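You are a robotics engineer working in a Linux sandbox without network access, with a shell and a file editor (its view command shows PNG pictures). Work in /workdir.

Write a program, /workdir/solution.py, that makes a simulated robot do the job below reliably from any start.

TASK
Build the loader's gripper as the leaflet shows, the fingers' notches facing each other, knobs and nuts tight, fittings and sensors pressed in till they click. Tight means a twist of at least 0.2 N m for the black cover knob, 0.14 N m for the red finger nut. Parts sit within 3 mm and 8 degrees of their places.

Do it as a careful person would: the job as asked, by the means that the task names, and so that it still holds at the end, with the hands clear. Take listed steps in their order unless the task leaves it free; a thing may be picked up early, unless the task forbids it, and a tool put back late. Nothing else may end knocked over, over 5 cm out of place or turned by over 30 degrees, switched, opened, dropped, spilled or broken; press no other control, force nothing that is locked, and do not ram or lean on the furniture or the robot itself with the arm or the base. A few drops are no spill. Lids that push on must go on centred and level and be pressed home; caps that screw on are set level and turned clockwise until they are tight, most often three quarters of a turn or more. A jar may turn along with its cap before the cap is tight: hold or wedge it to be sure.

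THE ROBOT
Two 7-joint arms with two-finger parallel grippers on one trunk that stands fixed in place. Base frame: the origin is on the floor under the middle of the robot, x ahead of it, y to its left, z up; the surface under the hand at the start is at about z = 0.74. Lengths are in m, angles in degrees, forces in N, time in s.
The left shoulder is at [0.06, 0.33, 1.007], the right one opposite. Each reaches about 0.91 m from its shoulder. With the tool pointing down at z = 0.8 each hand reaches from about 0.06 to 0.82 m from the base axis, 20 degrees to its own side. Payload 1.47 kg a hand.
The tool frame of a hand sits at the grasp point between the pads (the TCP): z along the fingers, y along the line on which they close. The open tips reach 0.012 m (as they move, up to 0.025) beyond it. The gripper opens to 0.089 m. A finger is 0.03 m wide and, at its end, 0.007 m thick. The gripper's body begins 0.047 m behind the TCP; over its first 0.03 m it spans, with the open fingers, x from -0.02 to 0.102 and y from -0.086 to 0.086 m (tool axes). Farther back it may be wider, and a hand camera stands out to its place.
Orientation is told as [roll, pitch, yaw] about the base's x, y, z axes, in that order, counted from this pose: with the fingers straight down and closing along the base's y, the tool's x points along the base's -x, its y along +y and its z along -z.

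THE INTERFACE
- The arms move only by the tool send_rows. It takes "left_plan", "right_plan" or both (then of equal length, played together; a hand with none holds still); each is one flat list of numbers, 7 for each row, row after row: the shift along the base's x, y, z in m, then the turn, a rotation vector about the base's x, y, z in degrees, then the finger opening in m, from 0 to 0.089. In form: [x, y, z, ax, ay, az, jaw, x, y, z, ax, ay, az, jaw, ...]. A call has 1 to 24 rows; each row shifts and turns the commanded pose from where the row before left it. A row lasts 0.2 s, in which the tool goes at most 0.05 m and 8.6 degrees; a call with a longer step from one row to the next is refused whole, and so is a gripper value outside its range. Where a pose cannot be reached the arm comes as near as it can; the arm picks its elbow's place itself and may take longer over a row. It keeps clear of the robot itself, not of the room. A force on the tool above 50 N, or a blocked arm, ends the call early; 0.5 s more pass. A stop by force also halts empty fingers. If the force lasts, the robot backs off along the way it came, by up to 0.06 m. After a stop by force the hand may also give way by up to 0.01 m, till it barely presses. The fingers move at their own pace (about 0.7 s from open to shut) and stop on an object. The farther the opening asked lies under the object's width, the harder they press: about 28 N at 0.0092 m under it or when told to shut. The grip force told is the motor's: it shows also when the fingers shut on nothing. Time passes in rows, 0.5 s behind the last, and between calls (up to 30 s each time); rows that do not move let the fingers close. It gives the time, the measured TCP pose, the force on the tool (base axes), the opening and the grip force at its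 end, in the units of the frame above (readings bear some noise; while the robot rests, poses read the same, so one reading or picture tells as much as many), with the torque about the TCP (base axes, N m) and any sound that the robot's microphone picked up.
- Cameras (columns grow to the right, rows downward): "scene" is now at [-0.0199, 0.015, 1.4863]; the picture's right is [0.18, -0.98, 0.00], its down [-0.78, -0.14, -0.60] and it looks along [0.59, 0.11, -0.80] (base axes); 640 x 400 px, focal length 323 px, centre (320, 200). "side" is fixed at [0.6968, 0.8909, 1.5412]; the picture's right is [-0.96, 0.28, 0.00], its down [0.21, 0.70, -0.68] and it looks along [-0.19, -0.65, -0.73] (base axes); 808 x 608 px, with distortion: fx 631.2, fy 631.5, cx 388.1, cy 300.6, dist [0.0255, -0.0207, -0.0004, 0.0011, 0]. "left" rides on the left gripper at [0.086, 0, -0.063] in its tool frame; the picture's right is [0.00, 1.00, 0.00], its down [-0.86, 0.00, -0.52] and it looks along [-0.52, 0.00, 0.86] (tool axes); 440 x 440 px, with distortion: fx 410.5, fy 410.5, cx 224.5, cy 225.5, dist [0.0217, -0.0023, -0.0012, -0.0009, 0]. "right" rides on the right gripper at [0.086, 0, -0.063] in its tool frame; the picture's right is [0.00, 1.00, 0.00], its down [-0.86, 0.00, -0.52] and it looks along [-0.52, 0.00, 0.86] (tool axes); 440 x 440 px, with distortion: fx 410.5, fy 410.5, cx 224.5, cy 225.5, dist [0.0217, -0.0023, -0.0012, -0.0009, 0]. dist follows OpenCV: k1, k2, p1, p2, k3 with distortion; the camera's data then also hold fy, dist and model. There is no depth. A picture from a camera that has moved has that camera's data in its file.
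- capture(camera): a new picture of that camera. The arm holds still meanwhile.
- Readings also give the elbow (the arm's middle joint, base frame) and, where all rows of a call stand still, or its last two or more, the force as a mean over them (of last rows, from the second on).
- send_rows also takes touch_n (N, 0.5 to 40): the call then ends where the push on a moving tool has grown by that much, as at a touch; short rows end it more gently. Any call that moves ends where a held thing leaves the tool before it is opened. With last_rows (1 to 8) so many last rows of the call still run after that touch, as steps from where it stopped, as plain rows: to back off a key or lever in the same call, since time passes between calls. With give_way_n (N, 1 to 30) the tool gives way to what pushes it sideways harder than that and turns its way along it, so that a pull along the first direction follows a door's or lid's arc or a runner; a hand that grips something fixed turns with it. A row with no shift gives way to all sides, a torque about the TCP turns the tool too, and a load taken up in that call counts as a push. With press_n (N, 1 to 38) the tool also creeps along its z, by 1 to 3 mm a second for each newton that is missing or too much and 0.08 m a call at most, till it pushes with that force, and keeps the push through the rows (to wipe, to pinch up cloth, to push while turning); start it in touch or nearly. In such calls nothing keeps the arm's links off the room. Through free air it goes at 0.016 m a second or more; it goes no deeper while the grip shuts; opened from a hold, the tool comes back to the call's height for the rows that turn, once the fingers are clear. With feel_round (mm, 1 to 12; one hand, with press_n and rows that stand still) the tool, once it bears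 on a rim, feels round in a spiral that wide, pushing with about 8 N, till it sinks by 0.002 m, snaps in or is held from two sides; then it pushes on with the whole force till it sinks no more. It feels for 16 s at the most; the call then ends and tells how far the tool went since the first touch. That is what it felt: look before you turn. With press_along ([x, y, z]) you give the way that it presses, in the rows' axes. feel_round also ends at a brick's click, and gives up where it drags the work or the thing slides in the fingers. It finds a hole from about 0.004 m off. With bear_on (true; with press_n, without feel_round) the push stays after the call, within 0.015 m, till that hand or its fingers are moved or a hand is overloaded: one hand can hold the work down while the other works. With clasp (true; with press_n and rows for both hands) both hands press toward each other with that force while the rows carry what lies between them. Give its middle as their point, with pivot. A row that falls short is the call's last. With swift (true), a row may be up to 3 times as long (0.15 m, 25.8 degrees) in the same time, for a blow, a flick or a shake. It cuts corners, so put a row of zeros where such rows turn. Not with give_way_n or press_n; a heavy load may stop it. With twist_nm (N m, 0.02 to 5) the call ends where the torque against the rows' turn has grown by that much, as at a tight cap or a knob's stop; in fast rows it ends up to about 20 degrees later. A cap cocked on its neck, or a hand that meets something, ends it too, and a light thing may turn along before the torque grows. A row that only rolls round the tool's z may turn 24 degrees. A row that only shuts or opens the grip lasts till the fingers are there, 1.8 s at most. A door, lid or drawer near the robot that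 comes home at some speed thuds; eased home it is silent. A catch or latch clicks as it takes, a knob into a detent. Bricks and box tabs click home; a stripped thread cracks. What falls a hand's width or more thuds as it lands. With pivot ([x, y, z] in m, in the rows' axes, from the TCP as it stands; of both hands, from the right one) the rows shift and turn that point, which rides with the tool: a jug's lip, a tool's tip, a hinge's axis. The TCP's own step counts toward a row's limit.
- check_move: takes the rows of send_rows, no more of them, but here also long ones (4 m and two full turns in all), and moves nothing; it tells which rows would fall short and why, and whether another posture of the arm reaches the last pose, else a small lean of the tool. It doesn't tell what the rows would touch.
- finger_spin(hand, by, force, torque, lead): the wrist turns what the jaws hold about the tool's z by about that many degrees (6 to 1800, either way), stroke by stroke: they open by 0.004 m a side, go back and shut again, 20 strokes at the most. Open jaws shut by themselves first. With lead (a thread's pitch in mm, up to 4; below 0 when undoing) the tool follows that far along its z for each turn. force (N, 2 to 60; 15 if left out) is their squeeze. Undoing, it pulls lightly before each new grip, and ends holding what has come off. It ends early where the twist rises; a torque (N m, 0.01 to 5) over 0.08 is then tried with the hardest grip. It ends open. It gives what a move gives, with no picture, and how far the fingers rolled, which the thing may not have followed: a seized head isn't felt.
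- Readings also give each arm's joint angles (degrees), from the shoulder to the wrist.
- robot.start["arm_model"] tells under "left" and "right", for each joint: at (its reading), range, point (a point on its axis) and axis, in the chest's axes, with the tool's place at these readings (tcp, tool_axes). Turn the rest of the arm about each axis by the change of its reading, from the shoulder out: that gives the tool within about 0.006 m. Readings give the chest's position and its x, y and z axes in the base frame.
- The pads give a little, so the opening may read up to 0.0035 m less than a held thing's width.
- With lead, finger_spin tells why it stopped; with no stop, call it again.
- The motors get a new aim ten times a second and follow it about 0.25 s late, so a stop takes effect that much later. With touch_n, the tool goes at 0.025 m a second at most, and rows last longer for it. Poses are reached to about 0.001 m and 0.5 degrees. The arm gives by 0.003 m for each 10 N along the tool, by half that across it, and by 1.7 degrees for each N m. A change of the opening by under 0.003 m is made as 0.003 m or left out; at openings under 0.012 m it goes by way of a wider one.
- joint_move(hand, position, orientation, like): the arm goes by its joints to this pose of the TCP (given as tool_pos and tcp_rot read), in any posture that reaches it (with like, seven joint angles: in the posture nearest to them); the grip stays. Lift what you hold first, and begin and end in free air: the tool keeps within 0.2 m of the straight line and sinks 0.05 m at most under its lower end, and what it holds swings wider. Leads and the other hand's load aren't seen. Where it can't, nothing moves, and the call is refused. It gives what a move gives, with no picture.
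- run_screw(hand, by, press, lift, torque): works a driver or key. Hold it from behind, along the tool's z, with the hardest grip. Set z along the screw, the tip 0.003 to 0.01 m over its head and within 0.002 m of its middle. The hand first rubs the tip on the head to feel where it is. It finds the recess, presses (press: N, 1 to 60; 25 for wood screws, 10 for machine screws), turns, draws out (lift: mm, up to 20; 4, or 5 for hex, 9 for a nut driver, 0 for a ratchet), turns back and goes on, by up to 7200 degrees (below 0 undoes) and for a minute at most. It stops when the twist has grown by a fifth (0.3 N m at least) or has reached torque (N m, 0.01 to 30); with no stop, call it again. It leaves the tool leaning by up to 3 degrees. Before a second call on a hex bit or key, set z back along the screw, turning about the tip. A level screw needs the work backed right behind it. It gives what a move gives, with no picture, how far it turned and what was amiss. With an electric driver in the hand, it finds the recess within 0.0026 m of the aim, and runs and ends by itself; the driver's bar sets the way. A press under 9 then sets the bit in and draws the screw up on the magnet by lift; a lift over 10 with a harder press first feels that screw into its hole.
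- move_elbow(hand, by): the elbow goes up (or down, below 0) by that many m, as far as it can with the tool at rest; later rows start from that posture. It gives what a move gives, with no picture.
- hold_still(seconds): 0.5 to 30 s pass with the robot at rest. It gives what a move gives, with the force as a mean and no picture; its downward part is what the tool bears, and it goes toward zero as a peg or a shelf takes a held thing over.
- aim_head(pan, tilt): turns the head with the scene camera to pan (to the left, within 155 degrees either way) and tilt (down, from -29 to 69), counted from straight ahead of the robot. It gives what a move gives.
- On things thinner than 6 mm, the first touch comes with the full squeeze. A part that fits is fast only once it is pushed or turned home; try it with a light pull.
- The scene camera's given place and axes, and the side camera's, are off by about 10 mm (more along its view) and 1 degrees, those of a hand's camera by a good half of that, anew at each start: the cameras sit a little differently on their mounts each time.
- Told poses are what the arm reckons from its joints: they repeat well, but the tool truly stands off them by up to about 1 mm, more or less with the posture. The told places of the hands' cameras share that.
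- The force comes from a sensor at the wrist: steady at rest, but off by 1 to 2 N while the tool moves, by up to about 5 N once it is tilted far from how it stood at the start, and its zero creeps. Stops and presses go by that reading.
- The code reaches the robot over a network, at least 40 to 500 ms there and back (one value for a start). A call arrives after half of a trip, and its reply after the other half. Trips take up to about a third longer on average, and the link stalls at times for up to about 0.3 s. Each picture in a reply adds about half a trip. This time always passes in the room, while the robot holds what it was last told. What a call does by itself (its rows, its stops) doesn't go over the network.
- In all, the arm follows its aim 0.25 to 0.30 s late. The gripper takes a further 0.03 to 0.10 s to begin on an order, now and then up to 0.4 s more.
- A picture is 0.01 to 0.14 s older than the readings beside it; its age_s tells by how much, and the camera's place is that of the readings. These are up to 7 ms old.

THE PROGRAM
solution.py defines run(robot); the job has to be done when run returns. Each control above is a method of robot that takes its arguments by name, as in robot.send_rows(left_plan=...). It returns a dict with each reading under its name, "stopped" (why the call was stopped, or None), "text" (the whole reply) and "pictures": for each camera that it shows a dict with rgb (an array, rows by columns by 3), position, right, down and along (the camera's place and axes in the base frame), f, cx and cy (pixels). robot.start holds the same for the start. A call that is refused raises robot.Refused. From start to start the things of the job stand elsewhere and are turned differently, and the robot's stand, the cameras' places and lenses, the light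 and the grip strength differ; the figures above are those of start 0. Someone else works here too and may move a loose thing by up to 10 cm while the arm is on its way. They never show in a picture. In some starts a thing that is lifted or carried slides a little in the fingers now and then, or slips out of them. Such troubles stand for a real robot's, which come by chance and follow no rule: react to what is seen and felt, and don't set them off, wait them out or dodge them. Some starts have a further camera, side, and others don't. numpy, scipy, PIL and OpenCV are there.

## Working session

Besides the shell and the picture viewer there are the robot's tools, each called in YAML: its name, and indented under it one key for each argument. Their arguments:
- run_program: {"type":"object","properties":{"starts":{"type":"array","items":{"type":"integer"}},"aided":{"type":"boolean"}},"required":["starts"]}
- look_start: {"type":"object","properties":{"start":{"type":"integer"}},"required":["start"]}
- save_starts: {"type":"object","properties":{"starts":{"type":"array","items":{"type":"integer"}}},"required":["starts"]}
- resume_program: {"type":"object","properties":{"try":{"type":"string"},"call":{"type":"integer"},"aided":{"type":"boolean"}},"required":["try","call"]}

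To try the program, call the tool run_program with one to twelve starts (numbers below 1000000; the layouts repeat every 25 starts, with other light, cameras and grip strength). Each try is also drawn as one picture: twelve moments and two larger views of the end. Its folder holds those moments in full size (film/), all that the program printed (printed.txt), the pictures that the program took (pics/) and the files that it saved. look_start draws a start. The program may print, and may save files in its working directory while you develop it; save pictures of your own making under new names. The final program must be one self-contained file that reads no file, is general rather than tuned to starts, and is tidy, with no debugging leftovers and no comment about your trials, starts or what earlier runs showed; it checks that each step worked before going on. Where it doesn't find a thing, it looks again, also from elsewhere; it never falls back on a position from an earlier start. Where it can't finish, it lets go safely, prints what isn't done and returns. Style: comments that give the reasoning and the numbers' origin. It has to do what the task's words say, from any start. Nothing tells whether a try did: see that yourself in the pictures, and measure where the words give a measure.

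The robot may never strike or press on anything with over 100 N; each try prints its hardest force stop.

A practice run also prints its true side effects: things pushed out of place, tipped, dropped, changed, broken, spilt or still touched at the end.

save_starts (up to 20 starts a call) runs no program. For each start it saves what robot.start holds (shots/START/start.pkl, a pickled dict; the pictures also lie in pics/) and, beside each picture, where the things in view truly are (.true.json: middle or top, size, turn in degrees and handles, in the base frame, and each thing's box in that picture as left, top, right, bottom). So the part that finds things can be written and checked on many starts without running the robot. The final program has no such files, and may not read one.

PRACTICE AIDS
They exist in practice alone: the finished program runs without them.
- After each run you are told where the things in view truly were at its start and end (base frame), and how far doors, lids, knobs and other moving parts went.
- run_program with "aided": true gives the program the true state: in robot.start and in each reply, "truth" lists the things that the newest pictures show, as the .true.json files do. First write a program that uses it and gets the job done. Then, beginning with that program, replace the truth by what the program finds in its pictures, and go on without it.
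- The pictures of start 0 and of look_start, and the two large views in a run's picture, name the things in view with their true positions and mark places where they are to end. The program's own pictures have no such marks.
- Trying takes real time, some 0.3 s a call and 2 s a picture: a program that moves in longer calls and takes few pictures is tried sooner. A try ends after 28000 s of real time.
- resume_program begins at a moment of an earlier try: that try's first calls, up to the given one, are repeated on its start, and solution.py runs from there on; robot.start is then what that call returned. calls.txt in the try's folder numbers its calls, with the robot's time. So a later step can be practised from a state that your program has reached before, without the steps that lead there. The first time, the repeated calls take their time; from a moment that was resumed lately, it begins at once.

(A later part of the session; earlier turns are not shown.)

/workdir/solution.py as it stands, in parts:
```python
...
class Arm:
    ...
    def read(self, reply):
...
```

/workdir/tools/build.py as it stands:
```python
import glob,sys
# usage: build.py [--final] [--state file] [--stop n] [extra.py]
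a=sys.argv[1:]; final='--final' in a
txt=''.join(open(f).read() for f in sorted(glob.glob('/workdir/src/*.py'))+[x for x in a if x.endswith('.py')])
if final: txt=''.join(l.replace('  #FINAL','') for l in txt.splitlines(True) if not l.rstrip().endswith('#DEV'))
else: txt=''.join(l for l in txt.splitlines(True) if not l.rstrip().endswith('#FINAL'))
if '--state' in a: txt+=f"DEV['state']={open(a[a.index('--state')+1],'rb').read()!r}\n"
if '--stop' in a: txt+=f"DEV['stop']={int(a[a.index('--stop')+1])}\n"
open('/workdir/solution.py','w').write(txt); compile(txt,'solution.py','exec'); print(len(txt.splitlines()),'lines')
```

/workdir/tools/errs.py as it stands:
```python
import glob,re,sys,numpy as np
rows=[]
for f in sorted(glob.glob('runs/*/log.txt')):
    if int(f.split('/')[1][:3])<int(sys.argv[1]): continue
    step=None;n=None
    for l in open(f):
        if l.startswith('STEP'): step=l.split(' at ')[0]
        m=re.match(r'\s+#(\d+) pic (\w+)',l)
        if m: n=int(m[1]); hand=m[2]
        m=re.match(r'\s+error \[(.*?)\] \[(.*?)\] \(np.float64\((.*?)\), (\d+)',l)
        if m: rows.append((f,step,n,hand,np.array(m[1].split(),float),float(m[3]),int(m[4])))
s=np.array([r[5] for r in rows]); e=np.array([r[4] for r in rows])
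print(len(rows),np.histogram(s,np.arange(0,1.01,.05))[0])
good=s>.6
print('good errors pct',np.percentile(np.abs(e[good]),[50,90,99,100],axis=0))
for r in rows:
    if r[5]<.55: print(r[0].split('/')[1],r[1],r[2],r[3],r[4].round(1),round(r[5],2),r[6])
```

```bash
cd /workdir && cat src/40_see.py && cat src/25_parts.py
```

```text
def edge_slopes(view, points, normals, frame):
    """Pixels that each edge point moves along its normal, per mm and degree that `frame` moves."""
    pixels = view.project(points)
    moved = [view.project(apply(nudged(frame, 0.01 * step) @ inverse(frame), points)) for step in np.eye(6)]
    return ((np.array(moved) - pixels) * normals).sum(2).T / 0.01


def robust_step(slopes, offsets, weights, reach, so_far, slack):
    """One least-squares step that discounts stray edges and stays within about `slack` of the guess."""
    free = slack > 0
    slopes = slopes * free
    prior = np.diag(1 / np.where(free, slack, 1.0) ** 2)
    step = np.zeros(len(slack))
    # Neighbouring points err alike, so all together count as 40 that are good to a pixel.
    weights = weights * min(1.0, 40 / max(weights.sum(), 1.0))
    for _ in range(6):
        w = weights / (1 + ((offsets - slopes @ step) / (0.35 * reach)) ** 2)
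        step = np.linalg.solve(slopes.T @ (slopes * w[:, None]) + prior, slopes.T @ (w * offsets) - prior @ so_far)
    return step


def support_of(view, shape, T, others=()):
    """The share of the shape's visible edges that the picture bears out, and their number."""
    _, _, pixels, normals = visible_edges(view, shape, T, others)
    offsets, weights = find_edges(view, pixels, normals, 2.0)
    return (weights * np.exp(-0.5 * (offsets / 1.2) ** 2)).sum() / max(len(pixels), 1), len(pixels)


def fit(view, shape, T, frame, slack, reach, others=()):
    """Moves a shape from pose T onto its edges in the view.

    `slack` tells how far it may be off, in mm along and degrees about the axes
    of `frame`; `reach` is how far (m) edges are first searched for.
    """
    six, local = np.zeros(6), inverse(frame) @ T
    first = reach * view.focal[0] / np.linalg.norm(frame[:3, 3] - view.eye)
    for reach in np.r_[np.geomspace(max(first, 2.0), 2.0, 5), 1.5, 1.5]:
        _, points, pixels, normals = visible_edges(view, shape, T, others)
        slopes = edge_slopes(view, apply(T, points), normals, nudged(frame, six))
        six += robust_step(slopes, *find_edges(view, pixels, normals, reach), reach, six, np.array(slack, float))
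        T = nudged(frame, six) @ local
    return T


def slides(view, shape, T, reach, depths=(0,)):
    """The few shifts, up to `reach` across the line of sight and by one of the `depths`
    along it, that lay most of a shape's edges on edges."""
    found = []
    for depth in depths:
        moved = shifted(T, depth * view.pose[:3, 2])
        _, points, pixels, normals = visible_edges(view, shape, moved)
        if len(points):
            pixel = (apply(moved, points.mean(0)) - view.eye) @ view.pose[:3, 2] / view.focal[0]
            n = int(np.ceil(reach / pixel))
            layers = np.pad(view.contrast, ((0, 0), (n, n), (n, n)))
            score = sum(layers[k, v:v + 2 * n + 1, u:u + 2 * n + 1]
                        for k, (u, v) in zip(facing(normals), np.round(pixels).astype(int))) / len(points)
            found += [(score[v, u], view.pose[:3, :3] @ ((u - n) * pixel, (v - n) * pixel, depth))
                      for v, u in np.argwhere(score == ndimage.maximum_filter(score, 5))]
    return [shift for _, shift in sorted(found, key=lambda entry: -entry[0])[:3]]


def best_fit(view, shape, T, frame, slack, reach, starts, others=()):
    """Fits from several first guesses (nudges of `frame`); gives the best support and its pose."""
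    fits = []
    for six in starts:
        moved = nudged(frame, six)
        found = fit(view, shape, moved @ inverse(frame) @ T, moved, slack, reach, others)
        fits.append((support_of(view, shape, found, others)[0], found))
    best = max(support for support, _ in fits)
    return next(entry for entry in fits if entry[0] > best - 0.02)  # among equals, the earlier guess


# --------------------------------------------------------------------------
# Finding things by colour and outline
# --------------------------------------------------------------------------

def colour_masks(rgb):
    """Sorts pixels by colour. Logarithms, taken relative to the green mat, cancel the
    brightness and colour cast of the camera. The limits lie halfway between the kit's colours:
    by hue (degrees), depth (distance from grey) and shade (against the mat)."""
    red, green, blue = np.moveaxis(np.log(cv2.GaussianBlur(rgb.astype(np.float32), (0, 0), 0.7) + 6), -1, 0)
    u, v = red - green, blue - green
    mat = (u + v < -0.2) & (np.abs(u - v) < 0.4) & (green > 3.6)
    if mat.sum() < 500:
        raise Trouble("the mat is out of sight")
    for _ in range(2):
        u0, v0 = np.median(u[mat]), np.median(v[mat])
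        mat = np.hypot(u - u0, v - v0) < 0.13
    shade = green - np.median(green[mat])
    u, v = u - u0 - 0.23, v - v0 - 0.17  # grey lies this far from the mat's green
    depth, hue = np.hypot(u, v), np.degrees(np.arctan2(v, u))
    # Glare clips the channels at 255: grey then loses the camera's cast, and orange turns as yellow as brass.
    glare, bleached = rgb[..., 0] > 245, rgb.min(2) > 225
    yellowed = glare & (v < -0.15) & ~bleached
    mat &= ~glare
    grey = (depth < 0.17) & ~mat | bleached
    return {
        "mat": mat,
        "grey": grey | (depth < 0.3) & (hue > 45) & ~mat,  # the body's slate is a little blue
        "light": grey & (shade > 0),
        "dark": grey & (shade < -0.1) | (shade < -1.1) & (depth < 0.35),
        "red": (depth > 0.35) & (hue > -28) & (hue < 20),
        "orange": (depth > 0.4) & (hue > -67) & (hue <= -28) | yellowed,
        "brass": ((depth > 0.35) | (depth > 0.12) & (shade > 0.3)) & (hue > -105) & (hue <= -67) | yellowed,
        "blue": (depth > 0.35) & (hue > 105),
        "wood": (depth > 0.17) & (depth < 0.7) & (hue > -85) & (hue < -30) | yellowed,
    }


def disc(radius):
    size = 2 * int(round(radius)) + 1
    return cv2.getStructuringElement(cv2.MORPH_ELLIPSE, (size, size))


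def grown(mask, radius):
    return cv2.dilate(mask.astype(np.uint8), disc(radius)) > 0


def silhouette(view, kind, T, margin):
    """The pixels that a thing covers, and `margin` pixels around."""
    mask = np.zeros(view.blocked.shape, np.uint8)
    pixels = np.round(view.project(apply(T, kind.skin))).astype(int)
    inside = ((pixels >= 0) & (pixels < mask.shape[::-1])).all(1)
    mask[pixels[inside, 1], pixels[inside, 0]] = 1
    gap = kind.grain * view.focal[0] / np.linalg.norm(apply(T, kind.middle) - view.eye)
    return grown(mask, margin + 0.7 * gap)


class Finder:
    """Slides drawings of a kind, in each rest and yaw, over the patches of its colour."""

    MARGIN = 60  # pixels of unseen space around the picture, so that things on its border can match

    def __init__(self, view, kind, level, ignored):
        self.view, self.kind, self.level = view, kind, level
        masks = view.masks
        metres_per_pixel = (view.eye[2] - level) / view.focal[0]
        self.scale = min(1.0, metres_per_pixel / (1.5 * kind.grain))
        self.pixel = metres_per_pixel / self.scale
        seen = ~view.blocked & ~ignored
        self.own = [COLOURS[c] for c in np.unique(kind.colours)]
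        self.inner = {name: self.shrunk(seen * (2.0 * masks[name] - 1)) for name in self.own}
        # Around a thing lies mat. Its own colour there speaks most against it.
        self.outer = self.shrunk(seen * (0.7 * ~masks["mat"] + 0.6 * masks[kind.main_colour] - 0.4)) + 0.4
        self.patches = self.shrunk(seen & masks[kind.main_colour]) > 0.5

    def shrunk(self, image):
        small = cv2.resize(image.astype(np.float32), None, fx=self.scale, fy=self.scale, interpolation=cv2.INTER_AREA)
        return np.pad(small, self.MARGIN)

    def to_small(self, pixels):
        return (pixels + 0.5) * self.scale - 0.5 + self.MARGIN

    def to_level(self, small, z):
        return self.view.on_level((np.array(small) - self.MARGIN + 0.5) / self.scale - 0.5, z)[0]

    def score_map(self, T, colours, window):
        """Scores (1 at best) for shifts of the drawing that keep its middle inside the window."""
        points = apply(T, self.kind.skin)
        order = np.argsort(points[:, 2])
        pixels = np.round(self.to_small(self.view.project(points[order]))).astype(int)
        blur = 2 if self.scale > 0.75 else 1  # colours bleed by a pixel or two
        rim = int(np.ceil(3 * MM / self.pixel)) + blur
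        corner = pixels.min(0) - rim
        drawing = np.zeros((pixels.max(0) + rim + 1 - corner)[::-1], np.uint8)
        drawing[pixels[:, 1] - corner[1], pixels[:, 0] - corner[0]] = colours[order]
        halo = grown(drawing, rim) & ~grown(drawing, blur)
        middle = self.to_small(self.view.project(apply(T, self.kind.middle))) - corner
        left, top = np.maximum(window[0] - middle, 0).astype(int)
        right, bottom = (window[1] - middle + drawing.shape[::-1] + 1).astype(int)
        if min(np.array(self.outer[top:bottom, left:right].shape) - drawing.shape) < 0:
            return np.zeros((1, 1)), middle

        def overlap(image, mask):
            return cv2.matchTemplate(image[top:bottom, left:right], mask.astype(np.float32), cv2.TM_CCORR)

        score = sum(overlap(self.inner[name], drawing == COLOURS.index(name)) for name in self.own)
        score = score / (drawing > COLOURS.index("any")).sum() - overlap(self.outer, halo) / halo.sum()
        return score, middle + (left, top)

    def best_in(self, window, rest):
        kind = self.kind
        spot = self.to_level(window.mean(0), self.level)
        # Bare metal mirrors the mat, except on faces that look up.
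        colours = kind.colours.copy()
        covered = kind.shape.contains(kind.skin + rest.axes[2] * kind.grain)
        colours[covered & (colours == COLOURS.index("light"))] = COLOURS.index("any")
        step = min(15.0, np.degrees(5.5 * MM / kind.radius))
        best = (-1.0, None)
        for yaw in np.linspace(0, rest.period, max(1, int(rest.period / step)), endpoint=False):
            T = kind.lying(rest, *spot[:2], self.level, yaw)
            scores, origin = self.score_map(T, colours, window)
            if scores.max() > best[0]:
                peak = origin + np.unravel_index(scores.argmax(), scores.shape)[::-1]
                found = self.to_level(peak, apply(T, kind.middle)[2])
                best = (float(scores.max()), kind.lying(rest, *found[:2], self.level, yaw))
        return best

    def candidates(self):
        """(score, rest, pose) for each patch of the right colour and size."""
        _, _, stats, _ = cv2.connectedComponentsWithStats(grown(self.patches, 1).astype(np.uint8))
        least = 0.35 * (self.kind.radius / self.pixel) ** 2
        for x, y, width, height, area in stats[1:]:
            if area > least and max(width, height) > 0.5 * self.kind.radius / self.pixel:
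                for rest in self.kind.rests:
                    score, T = self.best_in(np.array([(x, y), (x + width, y + height)]), rest)
                    if T is not None:
                        yield score, rest, T


# --------------------------------------------------------------------------
# The kit. Sizes (mm) were measured in close-ups of the hand cameras; as edges
# are bevelled, they are the sizes at which the edges show.
# --------------------------------------------------------------------------

def toothed(count, root, tip, root_half, tip_half):
    """Outline of a gear or star; a tooth's half-widths are shares of the pitch."""
    angles = np.add.outer(np.arange(count), [-root_half, -tip_half, tip_half, root_half]) * 360 / count
    return polar(np.tile([root, tip, tip, root], count), angles.ravel())


def spins(step):
    return [pose(axes=turn((0, 0, angle))) for angle in np.arange(0, 360, step)]


def with_flips(turns, thickness):
    """Adds the same turns for a flat part lying on its other face."""
    return turns + [T @ pose((0, 0, thickness * MM), turn((180, 0, 0))) for T in turns]


class Rest:
    """A way to lie on a level surface: how the part is tipped, and after what yaw it looks the same."""

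    def __init__(self, tip=(0, 0, 0), period=360, lift=0.0):
        self.axes, self.period, self.lift = turn(tip), period, lift * MM


class Grip:
    """Where the pads go: the middle of the gripped faces, the bearings of the closing line in the part's
    xy plane (None for its z), the width, and how far the tips reach past the middle, at best and at least."""

    def __init__(self, middle, bearings, width, depth=5, least=0):
        self.middle, self.width = np.array(middle) * MM, width * MM
        self.lines = UP[None] if bearings is None else level_ways(bearings)
        self.depth, self.least = depth * MM, least * MM


class Kind:
    """`alike` lists the poses, relative to a place, that all count as sitting in that place.
    The part is mounted with `grip`; its `spare_grips` only serve to free it from a tight spot."""

    def __init__(self, name, shape, rests, grip=None, alike=(np.eye(4),), spare_grips=()):
        self.name, self.shape, self.rests, self.alike = name, shape, rests, alike
        self.grip, self.spare_grips = grip, spare_grips
        low, high = shape.bounds()
        self.middle, self.radius = (low + high) / 2, np.linalg.norm(high - low) / 2
        self.grain = float(np.clip(self.radius / 55, 0.7 * MM, 2 * MM))
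        self.skin, self.colours = shape.skin(self.grain)
        self.centre = self.skin.mean(0)  # about that of its weight
        self.bulk = np.median(np.linalg.norm(self.skin - self.centre, axis=1))
        self.main_colour = COLOURS[np.bincount(self.colours).argmax()]
        self.tumbled_shape = shape.with_all_edges()

    def lying(self, rest, x, y, level, yaw):
        """The pose of the part at rest on that level, its middle over (x, y)."""
        middle = rest.axes @ self.middle
        foot = (self.skin @ rest.axes[2]).min() - 0.1 * MM
        return flat_pose(x, y, level + rest.lift, yaw) @ pose((-middle[0], -middle[1], -foot), rest.axes)

    def tipped_by(self, ups):
        """For directions in the part's frame that point up: by how much it is tipped from its usual rest."""
        usual = np.array([alike[:3, :3] @ self.rests[0].axes[2] for alike in self.alike])
        return angle_between(ups[..., None, :], usual).min(-1)

    def settled(self, T, level):
        """The pose in its usual rest on that level that is nearest to T."""
        rest = self.rests[-1]
        axes = max(((T @ alike)[:3, :3] @ rest.axes.T for alike in self.alike), key=lambda axes: axes[2, 2])
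        return self.lying(rest, *apply(T, self.middle)[:2], level, yaw_of(axes))


def body_shape():
    """Origin on the table under the pin; the manifold lies toward -x."""
    shape = Shape(2.5).paint("grey").prism(rect(-71.6, 41.6, -134.6, 134.6), 0, 7.6)
    for x, y in itertools.product((-62, 32), (-125, 125)):
        shape.cylinder(5.1, 7, 9.7, at=(x, y))
    shape.prism(rect(-66.85, -29, -99.9, 99.9), 7, 30, "").prism(rect(-29.8, 29.8, -114.7, 114.7), 7, 47.7)
    shape.line((-66.85, -99.9, 30), (-66.85, 99.9, 30))
    shape.prism(rect(-23.66, 23.66, -70.14, 70.14), 36.2, 47.71, "tb", hole=True)
    shape.step = 1.0
    for side in (-1, 1):
        shape.line((-66.85, side * 99.9, 30), (-30, side * 99.9, 30))
        shape.cylinder(5.07, 18, 30.01, hole=True, at=(-50, side * 26))
        shape.cylinder(6.3, 18, 30.01, hole=True, at=(-50, side * 80))
        shape.cylinder(3.92, 47, 62, "s", at=(0, side * 98)).cylinder(2.96, 62, 63.2, at=(0, side * 98))
    return shape.cylinder(4.05, 36, 57, "s").cylinder(3.03, 57, 58.2)


def rack_shape():
    """Origin under the post; the toothed bar runs toward -x."""
    corners = np.array([(13.6, -22.67), (13.6, 22.67), (-87.7, 22.67), (-87.7, 12.35), (-13.6, 12.35), (-13.6, -22.67)])
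    shape = Shape(1.2).prism(corners, 0, 11.3, "")
    for i, z in itertools.product((0, 1, 2, 4, 5), (0, 11.3)):  # the toothed side gives no straight edge
        shape.line((*corners[i], z), (*corners[(i + 1) % 6], z))
    shape.prism(rect(-10.66, 10.66, -11.1, 11.1), 11, 19.5).prism(square(13.52), 19, 44.5, "ts")
    return shape.cylinder(2.97, 44, 54, "s").cylinder(2.0, 54, 55)


def cover_shape():
    shape = Shape(2.0).prism(rect(-112.8, 112.8, -29.1, 29.1), 0, 6).cylinder(9, -1, 6.01, hole=True)
    for side in (-1, 1):
        shape.prism(rect(side * 37.6, side * 68.3, -11.75, 11.75), -1, 6.01, hole=True)
        shape.cylinder(4.4, -1, 6.01, hole=True, at=(side * 98, 0))
    return shape


def plug_shape(colour, radius):
    """The 12 mm plug of a sensor or fitting, with its chamfered end at the origin."""
    return Shape(0.8).paint(colour).cylinder(radius - 0.9, 0, 1.3, "b").cylinder(radius, 1.2, 12.3, "s")


ON_SIDE = (0, 90, 0)
ALL_ROUND = range(0, 180, 15)
FINGER_OUTLINE = np.array([(13.7, 19.76), (-38.6, 19.76), (-38.6, 19), (-19.75, 0),
                           (-38.6, -19), (-38.6, -19.76), (13.7, -19.76)])

BODY = Kind("body", body_shape(), [Rest()])
HOLDER = Kind("wooden holder", Shape(2.5).paint("wood").prism(rect(-95, 95, -19, 19), 0, 18), [Rest(period=180)])
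TRESTLE = Kind(
    "trestle",
    Shape(2.0).paint("wood").prism(rect(-84, -72, -24, 24), 0, 14).prism(rect(72, 84, -24, 24), 0, 14)
    .prism(rect(-72, 72, -8, 8), 0, 4),
    [Rest(period=180)])
PINION = Kind(
    "pinion",
    Shape(0.8).paint("brass").prism(toothed(14, 9, 11.6, 0.36, 0.13), 0, 11.2, "")
    .cylinder(8.44, 11, 27.7, "ts").cylinder(4.4, -1, 27.71, hole=True),
    [Rest(period=0)], Grip((0, 0, 21), ALL_ROUND, 17, 7, 0), spins(15), [Grip((0, 0, 14), None, 27.7)])
RACK = Kind(
    "rack", rack_shape(), [Rest()], Grip((0, 0, 34), (0, 90), 14, 11, 2),
    spare_grips=[Grip((0, 0, 5.6), (90,), 45.3), Grip((0, -6, 5.6), (0,), 27.2),  # its foot, and its bar
                 Grip((-35, 17, 5.6), (90,), 11.5), Grip((-35, 17, 5.6), None, 11.3)])
COVER = Kind(
    "cover", cover_shape(), [Rest(period=180, lift=14), Rest(period=180)],  # on its trestle, or flat
    Grip((0, 0, 3), (90,), 58.5, 5, 0), with_flips(spins(180), 6),
    [Grip((x, 0, 3), (90,), 58.5) for x in (-40, 40, -75, 75)] + [Grip((0, y, 3), None, 6) for y in (-20, 20)])
KNOB = Kind(
    "knob",
    Shape(0.8).paint("dark").cylinder(10, 0, 5, "").prism(toothed(8, 12.1, 15, 0.38, 0.125), 4.5, 15.6)
    .cylinder(4.22, -1, 15.61, hole=True),
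    [Rest(period=45)], Grip((0, 0, 10), np.arange(22.5, 180, 45), 28.5, 5.5, -1), spins(15),
    [Grip((0, 0, 7.8), None, 15.6)])
RISER = Kind(
    "riser", Shape(0.8).paint("blue").prism(square(25.8), 0, 11.9, "tbs").prism(square(15.45), -1, 11.91, hole=True),
    [Rest(period=90)], Grip((0, 0, 6), (0, 90), 26, 4, -2.5), with_flips(spins(90), 11.9), [Grip((0, 0, 6), None, 12)])
FINGER = Kind(
    "notched finger", Shape(1.0).prism(FINGER_OUTLINE, 0, 14, "tb").prism(square(15.07), -1, 14.01, hole=True),
    [Rest()], Grip((-6, 0, 7), (90,), 40, 4.5, -2), with_flips(spins(360), 14),
    [Grip((-6, y, 7), None, 14) for y in (-12, 12)] + [Grip((-12.5, 0, 7), (0,), 52.3)])
NUT = Kind(
    "nut",
    Shape(0.8).paint("red").cylinder(9.2, 0, 4.5, "").cylinder(11.75, 4, 15.8, "ts")
    .cylinder(3.6, -1, 15.81, hole=True),
    [Rest(period=0)], Grip((0, 0, 10), ALL_ROUND, 24, 5.5, -1), spins(15), [Grip((0, 0, 7.9), None, 15.8)])
SENSOR = Kind(
    "sensor",
    plug_shape("grey", 5.97).cylinder(5.53, 35, 42.3, "ts").paint("orange").cylinder(8.49, 12.15, 36, "tbs"),
    [Rest(ON_SIDE)], Grip((0, 0, 28), ALL_ROUND, 17, 7, 3), spins(10), [Grip((0, 0, 21.2), None, 42.3)])
FITTING = Kind(
    "fitting",
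    plug_shape("brass", 4.72).prism(polar(9.4, np.arange(30, 360, 60)), 12.2, 24.75, "tbs")
    .paint("blue").cylinder(6.8, 24.7, 30.85, "ts"),
    [Rest(ON_SIDE)], Grip((0, 0, 22), ALL_ROUND, 18.8, 6.5, 3), spins(10), [Grip((0, 0, 15.4), None, 30.9)])
WOODEN_KINDS = (HOLDER, TRESTLE)
LOOSE_KINDS = (PINION, RACK, COVER, KNOB, RISER, FINGER, NUT, SENSOR, FITTING)
```

```bash
cd /workdir && python3 tools/build.py && python3 -c "import ast;ast.parse(open('solution.py').read())"
```

```text
2666 lines
```

run_program:
  starts: [173,176,181,182,183,184]

```text
start 173: the program ran to its end; ended at 1500 s after 841 calls; force stops 0; side effects: none; picture: runs/046_start173/film.png
truly, at the start (base frame, m): brass pinion middle [0.352, 0.16, 0.754], turned 65.0 degrees; slotted cover middle [0.669, 0.507, 0.757], turned -92.0 degrees; rack slide middle [0.456, 0.431, 0.767], turned -1.0 degrees; blue riser block middle [0.777, -0.269, 0.746], turned 110.0 degrees; notched finger middle [0.441, 0.114, 0.747], turned -49.0 degrees; rack slide middle [0.47, 0.532, 0.767], turned 173.0 degrees; blue riser block middle [0.635, -0.098, 0.746], turned -104.0 degrees; notched finger middle [0.45, -0.229, 0.747], turned 171.0 degrees; black cover knob middle [0.489, 0.307, 0.748], turned -115.0 degrees; red finger nut middle [0.449, 0.037, 0.748], turned 151.0 degrees; brass air fitting middle [0.507, 0.126, 0.748], turned 126.0 degrees; orange jaw sensor middle [0.582, -0.145, 0.748], turned -23.0 degrees; black cover knob middle [0.644, 0.333, 0.748], turned 3.0 degrees; red finger nut middle [0.295, -0.111, 0.748], turned 105.0 degrees; brass air fitting middle [0.588, -0.059, 0.748], turned -6.0 degrees; orange jaw sensor middle [0.86, -0.137, 0.748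], turned 34.0 degrees
truly, at the end (base frame, m): brass pinion middle [0.619, 0.15, 0.79], turned 80.0 degrees; slotted cover middle [0.62, 0.15, 0.791], turned 90.0 degrees; rack slide middle [0.62, 0.134, 0.803], turned -91.0 degrees; blue riser block middle [0.62, 0.097, 0.801], turned 180.0 degrees; notched finger middle [0.62, 0.191, 0.814], turned 90.0 degrees; rack slide middle [0.62, 0.166, 0.803], turned 89.0 degrees; blue riser block middle [0.62, 0.202, 0.801], turned 180.0 degrees; notched finger middle [0.62, 0.109, 0.814], turned -91.0 degrees; black cover knob middle [0.62, 0.052, 0.802], turned 173.0 degrees; red finger nut middle [0.62, 0.203, 0.83], turned 171.0 degrees; brass air fitting middle [0.57, 0.124, 0.774], turned 90.0 degrees; orange jaw sensor middle [0.57, 0.07, 0.78], turned -174.0 degrees; black cover knob middle [0.62, 0.248, 0.802], turned -55.0 degrees; red finger nut middle [0.62, 0.097, 0.83], turned 141.0 degrees; brass air fitting middle [0.57, 0.176, 0.774], turned 91.0 degrees; orange jaw sensor middle [0.57, 0.23, 0.78], turned -169.0 degrees
Trouble: the knob is no longer where it was seen
The gripper is built.

start 176: the program ran to its end; ended at 1744 s after 945 calls; force stops 0; side effects: none; picture: runs/046_start176/film.png
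truly, at the start (base frame, m): brass pinion middle [0.691, -0.054, 0.754], turned 49.0 degrees; slotted cover middle [0.705, 0.227, 0.757], turned -81.0 degrees; rack slide middle [0.435, 0.022, 0.767], turned 13.0 degrees; blue riser block middle [0.776, -0.085, 0.746], turned 70.0 degrees; notched finger middle [0.767, -0.144, 0.747], turned 21.0 degrees; rack slide middle [0.532, 0.254, 0.767], turned -54.0 degrees; blue riser block middle [0.498, -0.064, 0.746], turned 48.0 degrees; notched finger middle [0.564, -0.327, 0.747], turned -159.0 degrees; black cover knob middle [0.391, 0.14, 0.748], turned -133.0 degrees; red finger nut middle [0.442, -0.119, 0.748], turned 84.0 degrees; brass air fitting middle [0.541, -0.244, 0.748], turned -142.0 degrees; orange jaw sensor middle [0.447, -0.292, 0.748], turned 55.0 degrees; black cover knob middle [0.692, 0.07, 0.748], turned 96.0 degrees; red finger nut middle [0.699, -0.118, 0.748], turned 154.0 degrees; brass air fitting middle [0.638, -0.306, 0.748], turned 31.0 degrees; orange jaw sensor middle [0.494, -0.12, 0.748], turned 162.0 degrees
truly, at the end (base frame, m): brass pinion middle [0.62, -0.05, 0.79], turned 54.0 degrees; slotted cover middle [0.62, -0.05, 0.791], turned -90.0 degrees; rack slide middle [0.62, -0.065, 0.803], turned -91.0 degrees; blue riser block middle [0.62, -0.102, 0.801], turned -179.0 degrees; notched finger middle [0.62, -0.009, 0.814], turned 90.0 degrees; rack slide middle [0.62, -0.034, 0.803], turned 90.0 degrees; blue riser block middle [0.62, 0.003, 0.801], turned 0.0 degrees; notched finger middle [0.619, -0.09, 0.814], turned -89.0 degrees; black cover knob middle [0.62, 0.048, 0.802], turned -176.0 degrees; red finger nut middle [0.62, 0.003, 0.83], turned 91.0 degrees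; brass air fitting middle [0.57, -0.024, 0.774], turned 89.0 degrees; orange jaw sensor middle [0.57, 0.03, 0.78], turned 174.0 degrees; black cover knob middle [0.62, -0.148, 0.802], turned 51.0 degrees; red finger nut middle [0.62, -0.102, 0.83], turned -136.0 degrees; brass air fitting middle [0.57, -0.076, 0.774], turned 89.0 degrees; orange jaw sensor middle [0.57, -0.13, 0.78], turned -175.0 degrees
The gripper is built.

start 181: the program ran to its end; ended at 1541 s after 899 calls; force stops 0; side effects: none; picture: runs/046_start181/film.png
truly, at the start (base frame, m): brass pinion middle [0.735, 0.012, 0.754], turned -10.0 degrees; slotted cover middle [0.712, 0.391, 0.757], turned -95.0 degrees; rack slide middle [0.449, 0.171, 0.767], turned 12.0 degrees; blue riser block middle [0.714, 0.155, 0.746], turned -70.0 degrees; notched finger middle [0.555, -0.166, 0.747], turned 154.0 degrees; rack slide middle [0.542, 0.347, 0.767], turned -84.0 degrees; blue riser block middle [0.615, -0.293, 0.746], turned -73.0 degrees; notched finger middle [0.723, -0.378, 0.747], turned -125.0 degrees; black cover knob middle [0.491, 0.505, 0.748], turned 136.0 degrees; red finger nut middle [0.541, -0.262, 0.748], turned 60.0 degrees; brass air fitting middle [0.827, -0.111, 0.748], turned -145.0 degrees; orange jaw sensor middle [0.502, 0.014, 0.748], turned -162.0 degrees; black cover knob middle [0.434, 0.357, 0.748], turned 117.0 degrees; red finger nut middle [0.42, -0.026, 0.748], turned 128.0 degrees; brass air fitting middle [0.398, -0.31, 0.748], turned 6.0 degrees; orange jaw sensor middle [0.562, -0.322, 0.748], turned -82.0 degrees
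truly, at the end (base frame, m): brass pinion middle [0.62, 0.05, 0.79], turned -10.0 degrees; slotted cover middle [0.619, 0.05, 0.791], turned 90.0 degrees; rack slide middle [0.62, 0.035, 0.803], turned -91.0 degrees; blue riser block middle [0.62, 0.103, 0.801], turned -179.0 degrees; notched finger middle [0.62, 0.091, 0.814], turned 90.0 degrees; rack slide middle [0.62, 0.066, 0.803], turned 90.0 degrees; blue riser block middle [0.62, -0.002, 0.801], turned 0.0 degrees; notched finger middle [0.62, 0.01, 0.814], turned -90.0 degrees; black cover knob middle [0.62, -0.048, 0.802], turned 35.0 degrees; red finger nut middle [0.62, -0.002, 0.83], turned 74.0 degrees; brass air fitting middle [0.57, 0.024, 0.774], turned 90.0 degrees; orange jaw sensor middle [0.57, 0.13, 0.78], turned -177.0 degrees; black cover knob middle [0.62, 0.148, 0.802], turned 51.0 degrees; red finger nut middle [0.62, 0.103, 0.83], turned 160.0 degrees; brass air fitting middle [0.57, 0.076, 0.774], turned 90.0 degrees; orange jaw sensor middle [0.57, -0.03, 0.78], turned 170.0 degrees
The gripper is built.

start 182: the program ran to its end; ended at 1433 s after 862 calls; force stops 0; side effects: none; picture: runs/046_start182/film.png
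truly, at the start (base frame, m): brass pinion middle [0.562, 0.212, 0.754], turned -166.0 degrees; slotted cover middle [0.705, 0.249, 0.757], turned -106.0 degrees; rack slide middle [0.725, 0.068, 0.767], turned -161.0 degrees; blue riser block middle [0.796, -0.325, 0.746], turned -149.0 degrees; notched finger middle [0.49, -0.027, 0.747], turned -134.0 degrees; rack slide middle [0.477, 0.184, 0.767], turned 71.0 degrees; blue riser block middle [0.475, -0.493, 0.746], turned -174.0 degrees; notched finger middle [0.548, -0.305, 0.747], turned -5.0 degrees; black cover knob middle [0.589, 0.355, 0.748], turned -19.0 degrees; red finger nut middle [0.756, -0.128, 0.748], turned 78.0 degrees; brass air fitting middle [0.622, -0.26, 0.748], turned 155.0 degrees; orange jaw sensor middle [0.718, -0.037, 0.748], turned -155.0 degrees; black cover knob middle [0.409, 0.286, 0.748], turned 92.0 degrees; red finger nut middle [0.72, -0.19, 0.748], turned -170.0 degrees; brass air fitting middle [0.478, -0.092, 0.748], turned 21.0 degrees; orange jaw sensor middle [0.37, -0.255, 0.748], turned 144.0 degrees
truly, at the end (base frame, m): brass pinion middle [0.62, -0.05, 0.79], turned -179.0 degrees; slotted cover middle [0.62, -0.05, 0.791], turned 90.0 degrees; rack slide middle [0.62, -0.065, 0.803], turned -91.0 degrees; blue riser block middle [0.621, 0.004, 0.801], turned -91.0 degrees; notched finger middle [0.62, -0.008, 0.814], turned 89.0 degrees; rack slide middle [0.62, -0.033, 0.803], turned 89.0 degrees; blue riser block middle [0.62, -0.102, 0.801], turned -91.0 degrees; notched finger middle [0.62, -0.09, 0.814], turned -90.0 degrees; black cover knob middle [0.62, 0.048, 0.802], turned -98.0 degrees; red finger nut middle [0.62, -0.102, 0.83], turned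 70.0 degrees; brass air fitting middle [0.57, -0.076, 0.774], turned 90.0 degrees; orange jaw sensor middle [0.57, -0.13, 0.78], turned 177.0 degrees; black cover knob middle [0.62, -0.148, 0.802], turned 50.0 degrees; red finger nut middle [0.62, 0.004, 0.83], turned -151.0 degrees; brass air fitting middle [0.57, -0.024, 0.774], turned 89.0 degrees; orange jaw sensor middle [0.57, 0.03, 0.78], turned 170.0 degrees
The gripper is built.

start 183: the program ran to its end; ended at 1553 s after 883 calls; force stops 0; side effects: none; picture: runs/046_start183/film.png
truly, at the start (base frame, m): brass pinion middle [0.534, 0.092, 0.754], turned 7.0 degrees; slotted cover middle [0.749, 0.217, 0.757], turned -102.0 degrees; rack slide middle [0.741, -0.003, 0.767], turned -59.0 degrees; blue riser block middle [0.526, -0.019, 0.746], turned -92.0 degrees; notched finger middle [0.46, -0.095, 0.747], turned 61.0 degrees; rack slide middle [0.45, 0.109, 0.767], turned 39.0 degrees; blue riser block middle [0.491, -0.584, 0.746], turned 34.0 degrees; notched finger middle [0.707, -0.121, 0.747], turned -132.0 degrees; black cover knob middle [0.519, 0.216, 0.748], turned 176.0 degrees; red finger nut middle [0.427, -0.433, 0.748], turned 21.0 degrees; brass air fitting middle [0.448, -0.299, 0.748], turned -138.0 degrees; orange jaw sensor middle [0.501, -0.19, 0.748], turned 34.0 degrees; black cover knob middle [0.427, 0.263, 0.748], turned -62.0 degrees; red finger nut middle [0.625, -0.309, 0.748], turned -76.0 degrees; brass air fitting middle [0.801, -0.352, 0.748], turned -53.0 degrees; orange jaw sensor middle [0.641, -0.449, 0.748], turned 36.0 degrees
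truly, at the end (base frame, m): brass pinion middle [0.62, -0.1, 0.79], turned -9.0 degrees; slotted cover middle [0.62, -0.1, 0.791], turned 90.0 degrees; rack slide middle [0.62, -0.115, 0.803], turned -90.0 degrees; blue riser block middle [0.62, -0.046, 0.801], turned 180.0 degrees; notched finger middle [0.62, -0.058, 0.814], turned 90.0 degrees; rack slide middle [0.62, -0.082, 0.803], turned 89.0 degrees; blue riser block middle [0.62, -0.152, 0.801], turned -180.0 degrees; notched finger middle [0.62, -0.14, 0.814], turned -90.0 degrees; black cover knob middle [0.62, -0.198, 0.802], turned 143.0 degrees; red finger nut middle [0.62, -0.152, 0.83], turned 104.0 degrees; brass air fitting middle [0.57, -0.074, 0.774], turned 90.0 degrees; orange jaw sensor middle [0.57, -0.02, 0.78], turned 170.0 degrees; black cover knob middle [0.62, -0.002, 0.802], turned -143.0 degrees; red finger nut middle [0.62, -0.045, 0.83], turned -38.0 degrees; brass air fitting middle [0.57, -0.126, 0.774], turned 90.0 degrees; orange jaw sensor middle [0.57, -0.18, 0.78], turned 150.0 degrees
Trouble: the rack is no longer where it was seen
The gripper is built.

start 184: the program ran to its end; ended at 1592 s after 924 calls; force stops 0; side effects: none; picture: runs/046_start184/film.png
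truly, at the start (base frame, m): brass pinion middle [0.373, 0.28, 0.754], turned 106.0 degrees; slotted cover middle [0.714, 0.357, 0.757], turned -82.0 degrees; rack slide middle [0.818, 0.334, 0.767], turned 109.0 degrees; blue riser block middle [0.554, -0.299, 0.746], turned 79.0 degrees; notched finger middle [0.634, -0.446, 0.747], turned -38.0 degrees; rack slide middle [0.533, 0.226, 0.767], turned 75.0 degrees; blue riser block middle [0.391, -0.05, 0.746], turned 74.0 degrees; notched finger middle [0.444, -0.113, 0.747], turned -20.0 degrees; black cover knob middle [0.697, 0.036, 0.748], turned 68.0 degrees; red finger nut middle [0.531, 0.107, 0.748], turned -54.0 degrees; brass air fitting middle [0.832, -0.25, 0.748], turned 90.0 degrees; orange jaw sensor middle [0.744, 0.106, 0.748], turned -65.0 degrees; black cover knob middle [0.334, 0.133, 0.748], turned -124.0 degrees; red finger nut middle [0.568, -0.136, 0.748], turned 4.0 degrees; brass air fitting middle [0.427, -0.279, 0.748], turned -116.0 degrees; orange jaw sensor middle [0.881, -0.32, 0.748], turned -101.0 degrees
truly, at the end (base frame, m): brass pinion middle [0.62, 0.05, 0.79], turned 94.0 degrees; slotted cover middle [0.62, 0.05, 0.791], turned -90.0 degrees; rack slide middle [0.62, 0.067, 0.803], turned 89.0 degrees; blue riser block middle [0.619, -0.003, 0.801], turned 179.0 degrees; notched finger middle [0.62, 0.009, 0.814], turned -91.0 degrees; rack slide middle [0.62, 0.034, 0.803], turned -91.0 degrees; blue riser block middle [0.621, 0.104, 0.801], turned 0.0 degrees; notched finger middle [0.62, 0.092, 0.814], turned 90.0 degrees; black cover knob middle [0.62, -0.048, 0.802], turned -24.0 degrees; red finger nut middle [0.62, 0.104, 0.83], turned 116.0 degrees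; brass air fitting middle [0.57, 0.024, 0.774], turned 90.0 degrees; orange jaw sensor middle [0.57, 0.13, 0.78], turned -114.0 degrees; black cover knob middle [0.62, 0.148, 0.802], turned -142.0 degrees; red finger nut middle [0.62, -0.003, 0.83], turned 24.0 degrees; brass air fitting middle [0.57, 0.076, 0.774], turned 90.0 degrees; orange jaw sensor middle [0.57, -0.03, 0.78], turned 153.0 degrees
The gripper is built.
```

```bash
cd /workdir; for d in runs/046_*; do echo == $d; grep -E "TROUBLE|Traceback|centring|rack hidden|SLIP|HUNT|VIA|BLIND" $d/printed.txt | cut -c1-160; grep -E "^ +rack .* at " $d/printed.txt | sed 's/.* at //' | tr '\n' ' ' | cut -c1-1500; echo; done; python3 tools/errs.py 46 | tail -20
```

```text
== runs/046_start173

== runs/046_start176

== runs/046_start181

== runs/046_start182

== runs/046_start183

== runs/046_start184

235 [ 0  2  3  0  1  0  0  0  0  0  1  0  4 16 30 54 55 39 30  0]
good errors pct [[0.4453   0.28715  0.19385 ]
 [1.03906  0.99882  0.63572 ]
 [2.340908 3.32062  1.86187 ]
 [2.537    3.4312   2.1771  ]]
046_start173 STEP 3 cover 146 left [-1.3 -0.4 -0.7] 0.1 530
046_start173 STEP 8 left notched finger 413 left [-0.9 -0.1  0. ] 0.54 443
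046_start176 STEP 3 cover 168 left [-0.3  0.5  1. ] 0.1 522
046_start181 STEP 3 cover 153 left [-0.1 -0.3  0.1] 0.12 532
046_start182 STEP 3 cover 139 left [-0.2  0.   0. ] 0.1 465
046_start183 STEP 3 cover 175 left [-0.2  0.3 -0.4] 0.21 537
046_start184 STEP 3 cover 143 left [-1.1 -0.  -0.3] 0.15 526
```

```bash
cd /workdir && cat src/05_dev.py | head -20; ls runs/046_start183; for d in runs/046_*; do echo == $d; f=$d/log.txt; grep -E "TROUBLE|Traceback|centring|rack hidden|SLIP|HUNT|VIA|BLIND" $f | cut -c1-160; grep -E " rack .* at " $f | sed 's/.* at //' | awk '{printf "%s ", $0}' | cut -c1-900; echo; done
```

```text
import numpy as np, pickle, time, os  #DEV
_LOG = []  #DEV
def log(*a):  #DEV
    if not _LOG: _LOG.append(open('log.txt', 'a') if not os.path.exists('/workdir/src') or os.getcwd() != '/workdir' else __import__('sys').stdout)  #DEV
    with np.printoptions(precision=4, suppress=True, linewidth=250): _LOG[0].write(' '.join(f'{v:.4g}' if isinstance(v, float) else str(v) for v in a) + '\n'); _LOG[0].flush()  #DEV
def log_reply(arm, n, options):  #DEV
    r = arm.reply; known = ('left_', 'right_', 'chest', 'head', 't:', 'left joints', 'right joints')  #DEV
    extra = [l[:110] for l in r['text'].split('\n') if not l.startswith(known)]  #DEV
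    log(f"    #{getattr(arm.robot, '_n', 0)} t={r['t']} {arm.hand[0]} {n} {options if len(options) else ''}", (arm.tool[:3, 3] * 1000).round(1), r[arm.hand + '_tcp_rot'], 'e', ((arm.tool - arm.aim)[:3, 3] * 1000).round(1), 'F', arm.force, 'Mz', arm.moment[2], 'w', arm.width, arm.joints.round().astype(int), *extra)  #DEV
def log_view(arm, view):  #DEV
    view.number = getattr(arm.robot, '_n', 0); log(f"    #{view.number} pic {arm.hand}")  #DEV
    with open('views.pkl', 'ab') as f: pickle.dump(dict(n=view.number, hand=arm.hand, tool=arm.tool, width=arm.width, mount=arm.mount, told=view.told), f)  #DEV
def log_fit(view, kind, T):  #DEV
    with open('fits.pkl', 'ab') as f: pickle.dump((view.number, kind.name, T), f)  #DEV
def log_hunt(scene, views, lost, reach):  #DEV
    with open('hunts.pkl', 'ab') as f: pickle.dump(dict(kind=lost.kind.name, last=lost.pose, reach=reach, views=[(v.number, v.pose) for v in views], things=[(t.kind.name, t.pose, t.fixed) for t in scene.things]), f)  #DEV
DEV = dict(state=None, stop=None, skip=())  #DEV
def dev_save(job, step):  #DEV
    call = DEV.get('offset', 0) + getattr(job.robot, '_n', 1) - 1; log(f"STEP {job.steps.index(step)} {step.name} at #{getattr(job.robot, '_n', 0)} call {call} real {time.time() - _T0:.0f}")  #DEV
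    sc = job.scene; st = dict(call=call, arms=[dict(pairs=a.pairs, offset=a.offset, mount=a.mount, aim=a.aim, jaw=a.jaw, tool=a.tool, joints=a.joints, kin=vars(a.kinematics)) for a in job.arms], relief=np.round(sc.relief * 1000).astype(np.int16),  #DEV
calls.txt
film
film.png
fits.pkl
log.txt
pics
printed.txt
solution.py
state0.z
state1.z
state10.z
state11.z
state12.z
state13.z
state14.z
state15.z
state2.z
state3.z
state4.z
state5.z
state6.z
state7.z
state8.z
state9.z
views.pkl
== runs/046_start173
TROUBLE the knob is no longer where it was seen 
[ 0.0155 -0.0187  0.    ] [-0.6964 -0.4936  0.    ] [-0.152  -0.6065 -0.    ] [-0.0284 -0.5548  0.    ] [-0.1988 -0.6099  0.    ] [ 0.2396 -0.7158  0.    ] [-0.2912 -0.3018  0.    ] [-0.3406 -0.2567  0.    ] [-0.4261 -0.9742  0.    ] [-0.5611 -0.5579  0.    ] [-0.4624 -0.52    0.    ] [ 0.117  -0.2807 -0.    ] [ 0.7303 -0.2338  0.    ] [ 0.9586 -0.208   0.    ] 

== runs/046_start176
    centring [-0.0123 -2.8973 -0.    ]
[-0.832  -0.7154 -0.    ] [-2.4768 -0.2862  0.    ] [-0.1841  0.5951 -0.    ] [-0.4256  0.9423  0.    ] [-3.3126 -0.717   0.    ] [-3.4107 -0.6545  0.    ] [-0.0832  0.4629 -0.    ] [-1.0516  0.4982 -0.    ] [-2.4168 -0.2149 -0.    ] [-2.8973 -0.006   0.    ] [-0.0067  0.0883  0.    ] [-0.0656  0.0614  0.    ] [ 0.2313  0.1909 -0.    ] [ 0.6545 -0.7835 -0.    ] [ 0.7455 -0.5321 -0.    ] 

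== runs/046_start181
  VIA
[-0.4776 -0.165  -0.    ] [-0.7409 -0.1653 -0.    ] [0.597  0.2045 0.    ] [0.3655 0.4299 0.    ] [-0.8905 -0.1268 -0.    ] [-1.1185 -0.3775 -0.    ] [0.2524 0.3696 0.    ] [-1.0289  0.0797  0.    ] [-0.6939 -0.7779  0.    ] [-0.7548 -0.5271  0.    ] [-0.1123 -0.5721  0.    ] [-0.7791  0.2601  0.    ] [-0.852  -0.1646  0.    ] [-0.7197 -0.2406  0.    ] 

== runs/046_start182
    centring [ 0.0057  1.9551 -0.    ]
[-0.2699  0.5395 -0.    ] [ 0.0011  0.0777 -0.    ] [-0.0832 -0.0707  0.    ] [-1.3981  0.1363  0.    ] [-0.0576 -0.1691 -0.    ] [-0.2249 -0.1168 -0.    ] [-1.177   0.2789  0.    ] [-1.1785  0.5051  0.    ] [-0.1402  0.1047 -0.    ] [-0.3975 -0.1289 -0.    ] [ 0.2896 -0.025  -0.    ] [-1.4439  0.5384  0.    ] [-1.9551 -0.4243  0.    ] [-0.1795 -0.4024  0.    ] [-0.2836 -0.5856  0.    ] 

== runs/046_start183
TROUBLE the rack is no longer where it was seen 
[0.3673 0.1054 0.    ] [1.8272 0.2855 0.    ] [0.4992 0.6337 0.    ] [0.5389 0.5597 0.    ] [ 1.8482  0.1176 -0.    ] [ 2.3188  0.2677 -0.    ] [0.5565 0.4977 0.    ] [0.1794 0.448  0.    ] [ 1.8511 -0.1358 -0.    ] [ 0.5982 -0.2072 -0.    ] [ 0.9692 -0.1203 -0.    ] [ 0.5183  0.5414 -0.    ] [-0.4749 -0.4255 -0.    ] [-0.5135 -0.4814 -0.    ] 

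== runs/046_start184
[ 0.1029 -0.6195  0.    ] [ 0.0674 -0.7194  0.    ] [-0.0119 -0.6995  0.    ] [ 1.2418 -0.665   0.    ] [ 0.4219  0.3335 -0.    ] [ 0.4405  0.3228 -0.    ] [ 1.2438 -0.6059  0.    ] [ 1.5225 -0.531   0.    ] [ 0.4552  0.3123 -0.    ] [ 0.8967  0.3008 -0.    ] [ 1.3126 -0.8069  0.    ] [ 0.6107 -0.3362  0.    ] [ 0.6051 -0.2428  0.    ] [ 0.3852  0.2924 -0.    ] [ 0.5168 -0.3415 -0.    ] [ 0.704 -0.51  -0.   ] 
```

```bash
cd /workdir && awk '/^STEP 6 /,/^STEP 12 /' runs/046_start183/log.txt | grep -E "STEP|pic|error| rack |sits|left [0-9]|twists" | cut -c1-200
```

```text
STEP 6 left riser at #347 call 346 real 741
    #359 pic left
    #376 pic right
    #380 pic right
    #387 pic right
    error [-0.4918 -0.2573  0.0821] [ 0.019  -0.0028 -0.0194] (np.float64(0.8691837537305895), 351) first 0.87
    rack 0.8322 [-0.0021  0.0101  0.    ] at [0.3673 0.1054 0.    ]
    #390 pic right
    left 4 [0.9139 0.0475 0.    ] -0.5447 [-1.2 -0.9  4.3]
    #395 pic right
    error [-0.2693 -0.6657  0.239 ] [ 0.0144  0.0084 -0.0131] (np.float64(0.8952790772449477), 335) first 0.90
    rack 0.8685 [-0.1509 -0.0089  0.    ] at [1.8272 0.2855 0.    ]
    sits left riser 0.9097 [-0.2709  0.0015 -0.1143] [ 0.1854  0.5553 -0.2442]
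STEP 7 right riser at #395 call 394 real 817
    #400 pic right
    #404 pic right
    #408 pic right
    #415 pic right
    error [ 0.012  -0.4679  0.0827] [0.0327 0.0056 0.0254] (np.float64(0.914689941054759), 299) first 0.91
    rack 0.8608 [-0.0075  0.0119  0.    ] at [0.4992 0.6337 0.    ]
    #418 pic right
    left 4 [-0.6159  0.0778  0.    ] -0.2215 [0.  0.  0.4]
    #422 pic right
    error [ 0.0026 -0.6153  0.099 ] [0.0274 0.0188 0.0228] (np.float64(0.8932746109716927), 279) first 0.89
    rack 0.8567 [ 0.2168 -0.174   0.    ] at [0.5389 0.5597 0.    ]
    sits right riser 0.902 [-0.2343 -0.1908 -0.1594] [-0.1587  0.1755 -0.1601]
STEP 8 left notched finger at #422 call 421 real 865
    #426 pic right
    #430 pic right
    #434 pic right
    #441 pic right
    error [-0.1325 -0.4697 -0.0003] [ 0.0215  0.0027 -0.0256] (np.float64(0.7986971435243699), 349) first 0.80
    rack 0.8684 [ 0.0114 -0.1724 -0.    ] at [ 1.8482  0.1176 -0.    ]
    #444 pic right
    left 4 [ 0.1118  0.1084 -0.    ] 0.2147 [ 0.1 -0.2  0.2]
    #448 pic right
    error [-0.1314 -0.5331 -0.0341] [ 0.0359 -0.0033 -0.0262] (np.float64(0.9094457864800883), 410) first 0.91
    rack 0.8088 [ 0.0185  0.0483 -0.    ] at [ 2.3188  0.2677 -0.    ]
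    sits left notched finger 0.8446 [ 0.3942 -0.1962  0.8792] [0.008  0.3352 0.3983]
STEP 9 right notched finger at #448 call 447 real 914
    #452 pic right
    #456 pic right
    #473 pic right
    #478 pic right
    #482 pic right
    #490 pic right
    error [ 0.2081 -0.3834 -0.0137] [0.02   0.0059 0.0234] (np.float64(0.7760420007423121), 296) first 0.78
    rack 0.8407 [-0.0175 -0.0845  0.    ] at [0.5565 0.4977 0.    ]
    #493 pic right
    left 4 [-0.4076  0.3471  0.    ] -0.1879 [-0.3  0.1  0.4]
    #497 pic right
    error [ 0.1499 -0.6845  0.1045] [0.0202 0.0163 0.0072] (np.float64(0.903035769525735), 303) first 0.90
    rack 0.8209 [ 0.0123 -0.1082 -0.    ] at [0.1794 0.448  0.    ]
    sits right notched finger 0.8131 [-0.3401  0.2574  0.551 ] [ 0.1154 -0.0516  0.0239]
STEP 10 left nut at #497 call 496 real 1024
    #502 pic right
    #506 pic right
    #510 pic right
    #518 pic right
    error [-0.6223 -0.0977  0.0836] [-0.0397 -0.0528  0.0208] (np.float64(0.7394119742044771), 444) first 0.74
    rack 0.8026 [-0.3351 -0.0543  0.    ] at [ 1.8511 -0.1358 -0.    ]
    #521 pic right
    left 4 [-0.1207  0.2078 -0.    ] 6.058 [-0.2 -0.4  0.2]
    twists [0.16 0.19 0.23] 0 height 0.5531 8
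    #569 pic right
    error [-0.2448 -0.6541  0.038 ] [0.0249 0.0067 0.0005] (np.float64(0.8953166556848354), 331) first 0.90
    rack 0.7635 [0.0318 0.3272 0.    ] at [ 0.5982 -0.2072 -0.    ]
    #571 pic right
    error [-0.231  -0.6888 -0.0978] [ 0.027  -0.0254 -0.0056] (np.float64(0.9208075836231764), 438) first 0.92
    rack 0.7624 [ 0.0547 -0.2227  0.    ] at [ 0.9692 -0.1203 -0.    ]
    sits left nut 0.7699 [-0.1419  0.2526  0.3219] [0.941  0.4454 0.0026]
STEP 11 right nut at #571 call 570 real 1260
    #579 pic right
    #584 pic right
    #588 pic right
    #595 pic right
    error [-0.2182 -0.6188  0.018 ] [-0.0035 -0.0208  0.0406] (np.float64(0.7734370549668529), 313) first 0.77
    rack 0.8346 [ 0.3469 -0.2053  0.    ] at [ 0.5183  0.5414 -0.    ]
    #598 pic right
    left 4 [-0.0398 -0.1762 -0.    ] 6.29 [ 0.9 -0.2  0.1]
    twists [0.18 0.23] 0.01 height 0.7441 8
    #646 pic right
    error [ 0.0542 -0.2952  0.1659] [0.0259 0.0044 0.035 ] (np.float64(0.8643970204760669), 274) first 0.86
    rack 0.7293 [-0.1247 -0.0652  0.    ] at [-0.4749 -0.4255 -0.    ]
    #648 pic right
    error [ 0.4593 -0.3217  0.0802] [0.0104 0.0003 0.0243] (np.float64(0.8462439802395633), 322) first 0.85
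    rack 0.7745 [ 0.003  -0.0268  0.    ] at [-0.5135 -0.4814 -0.    ]
    sits right nut 0.6119 [0.1021 0.1862 0.7246] [ 0.4286  0.6226 -0.0026]
STEP 12 left fitting at #648 call 647 real 1499
```

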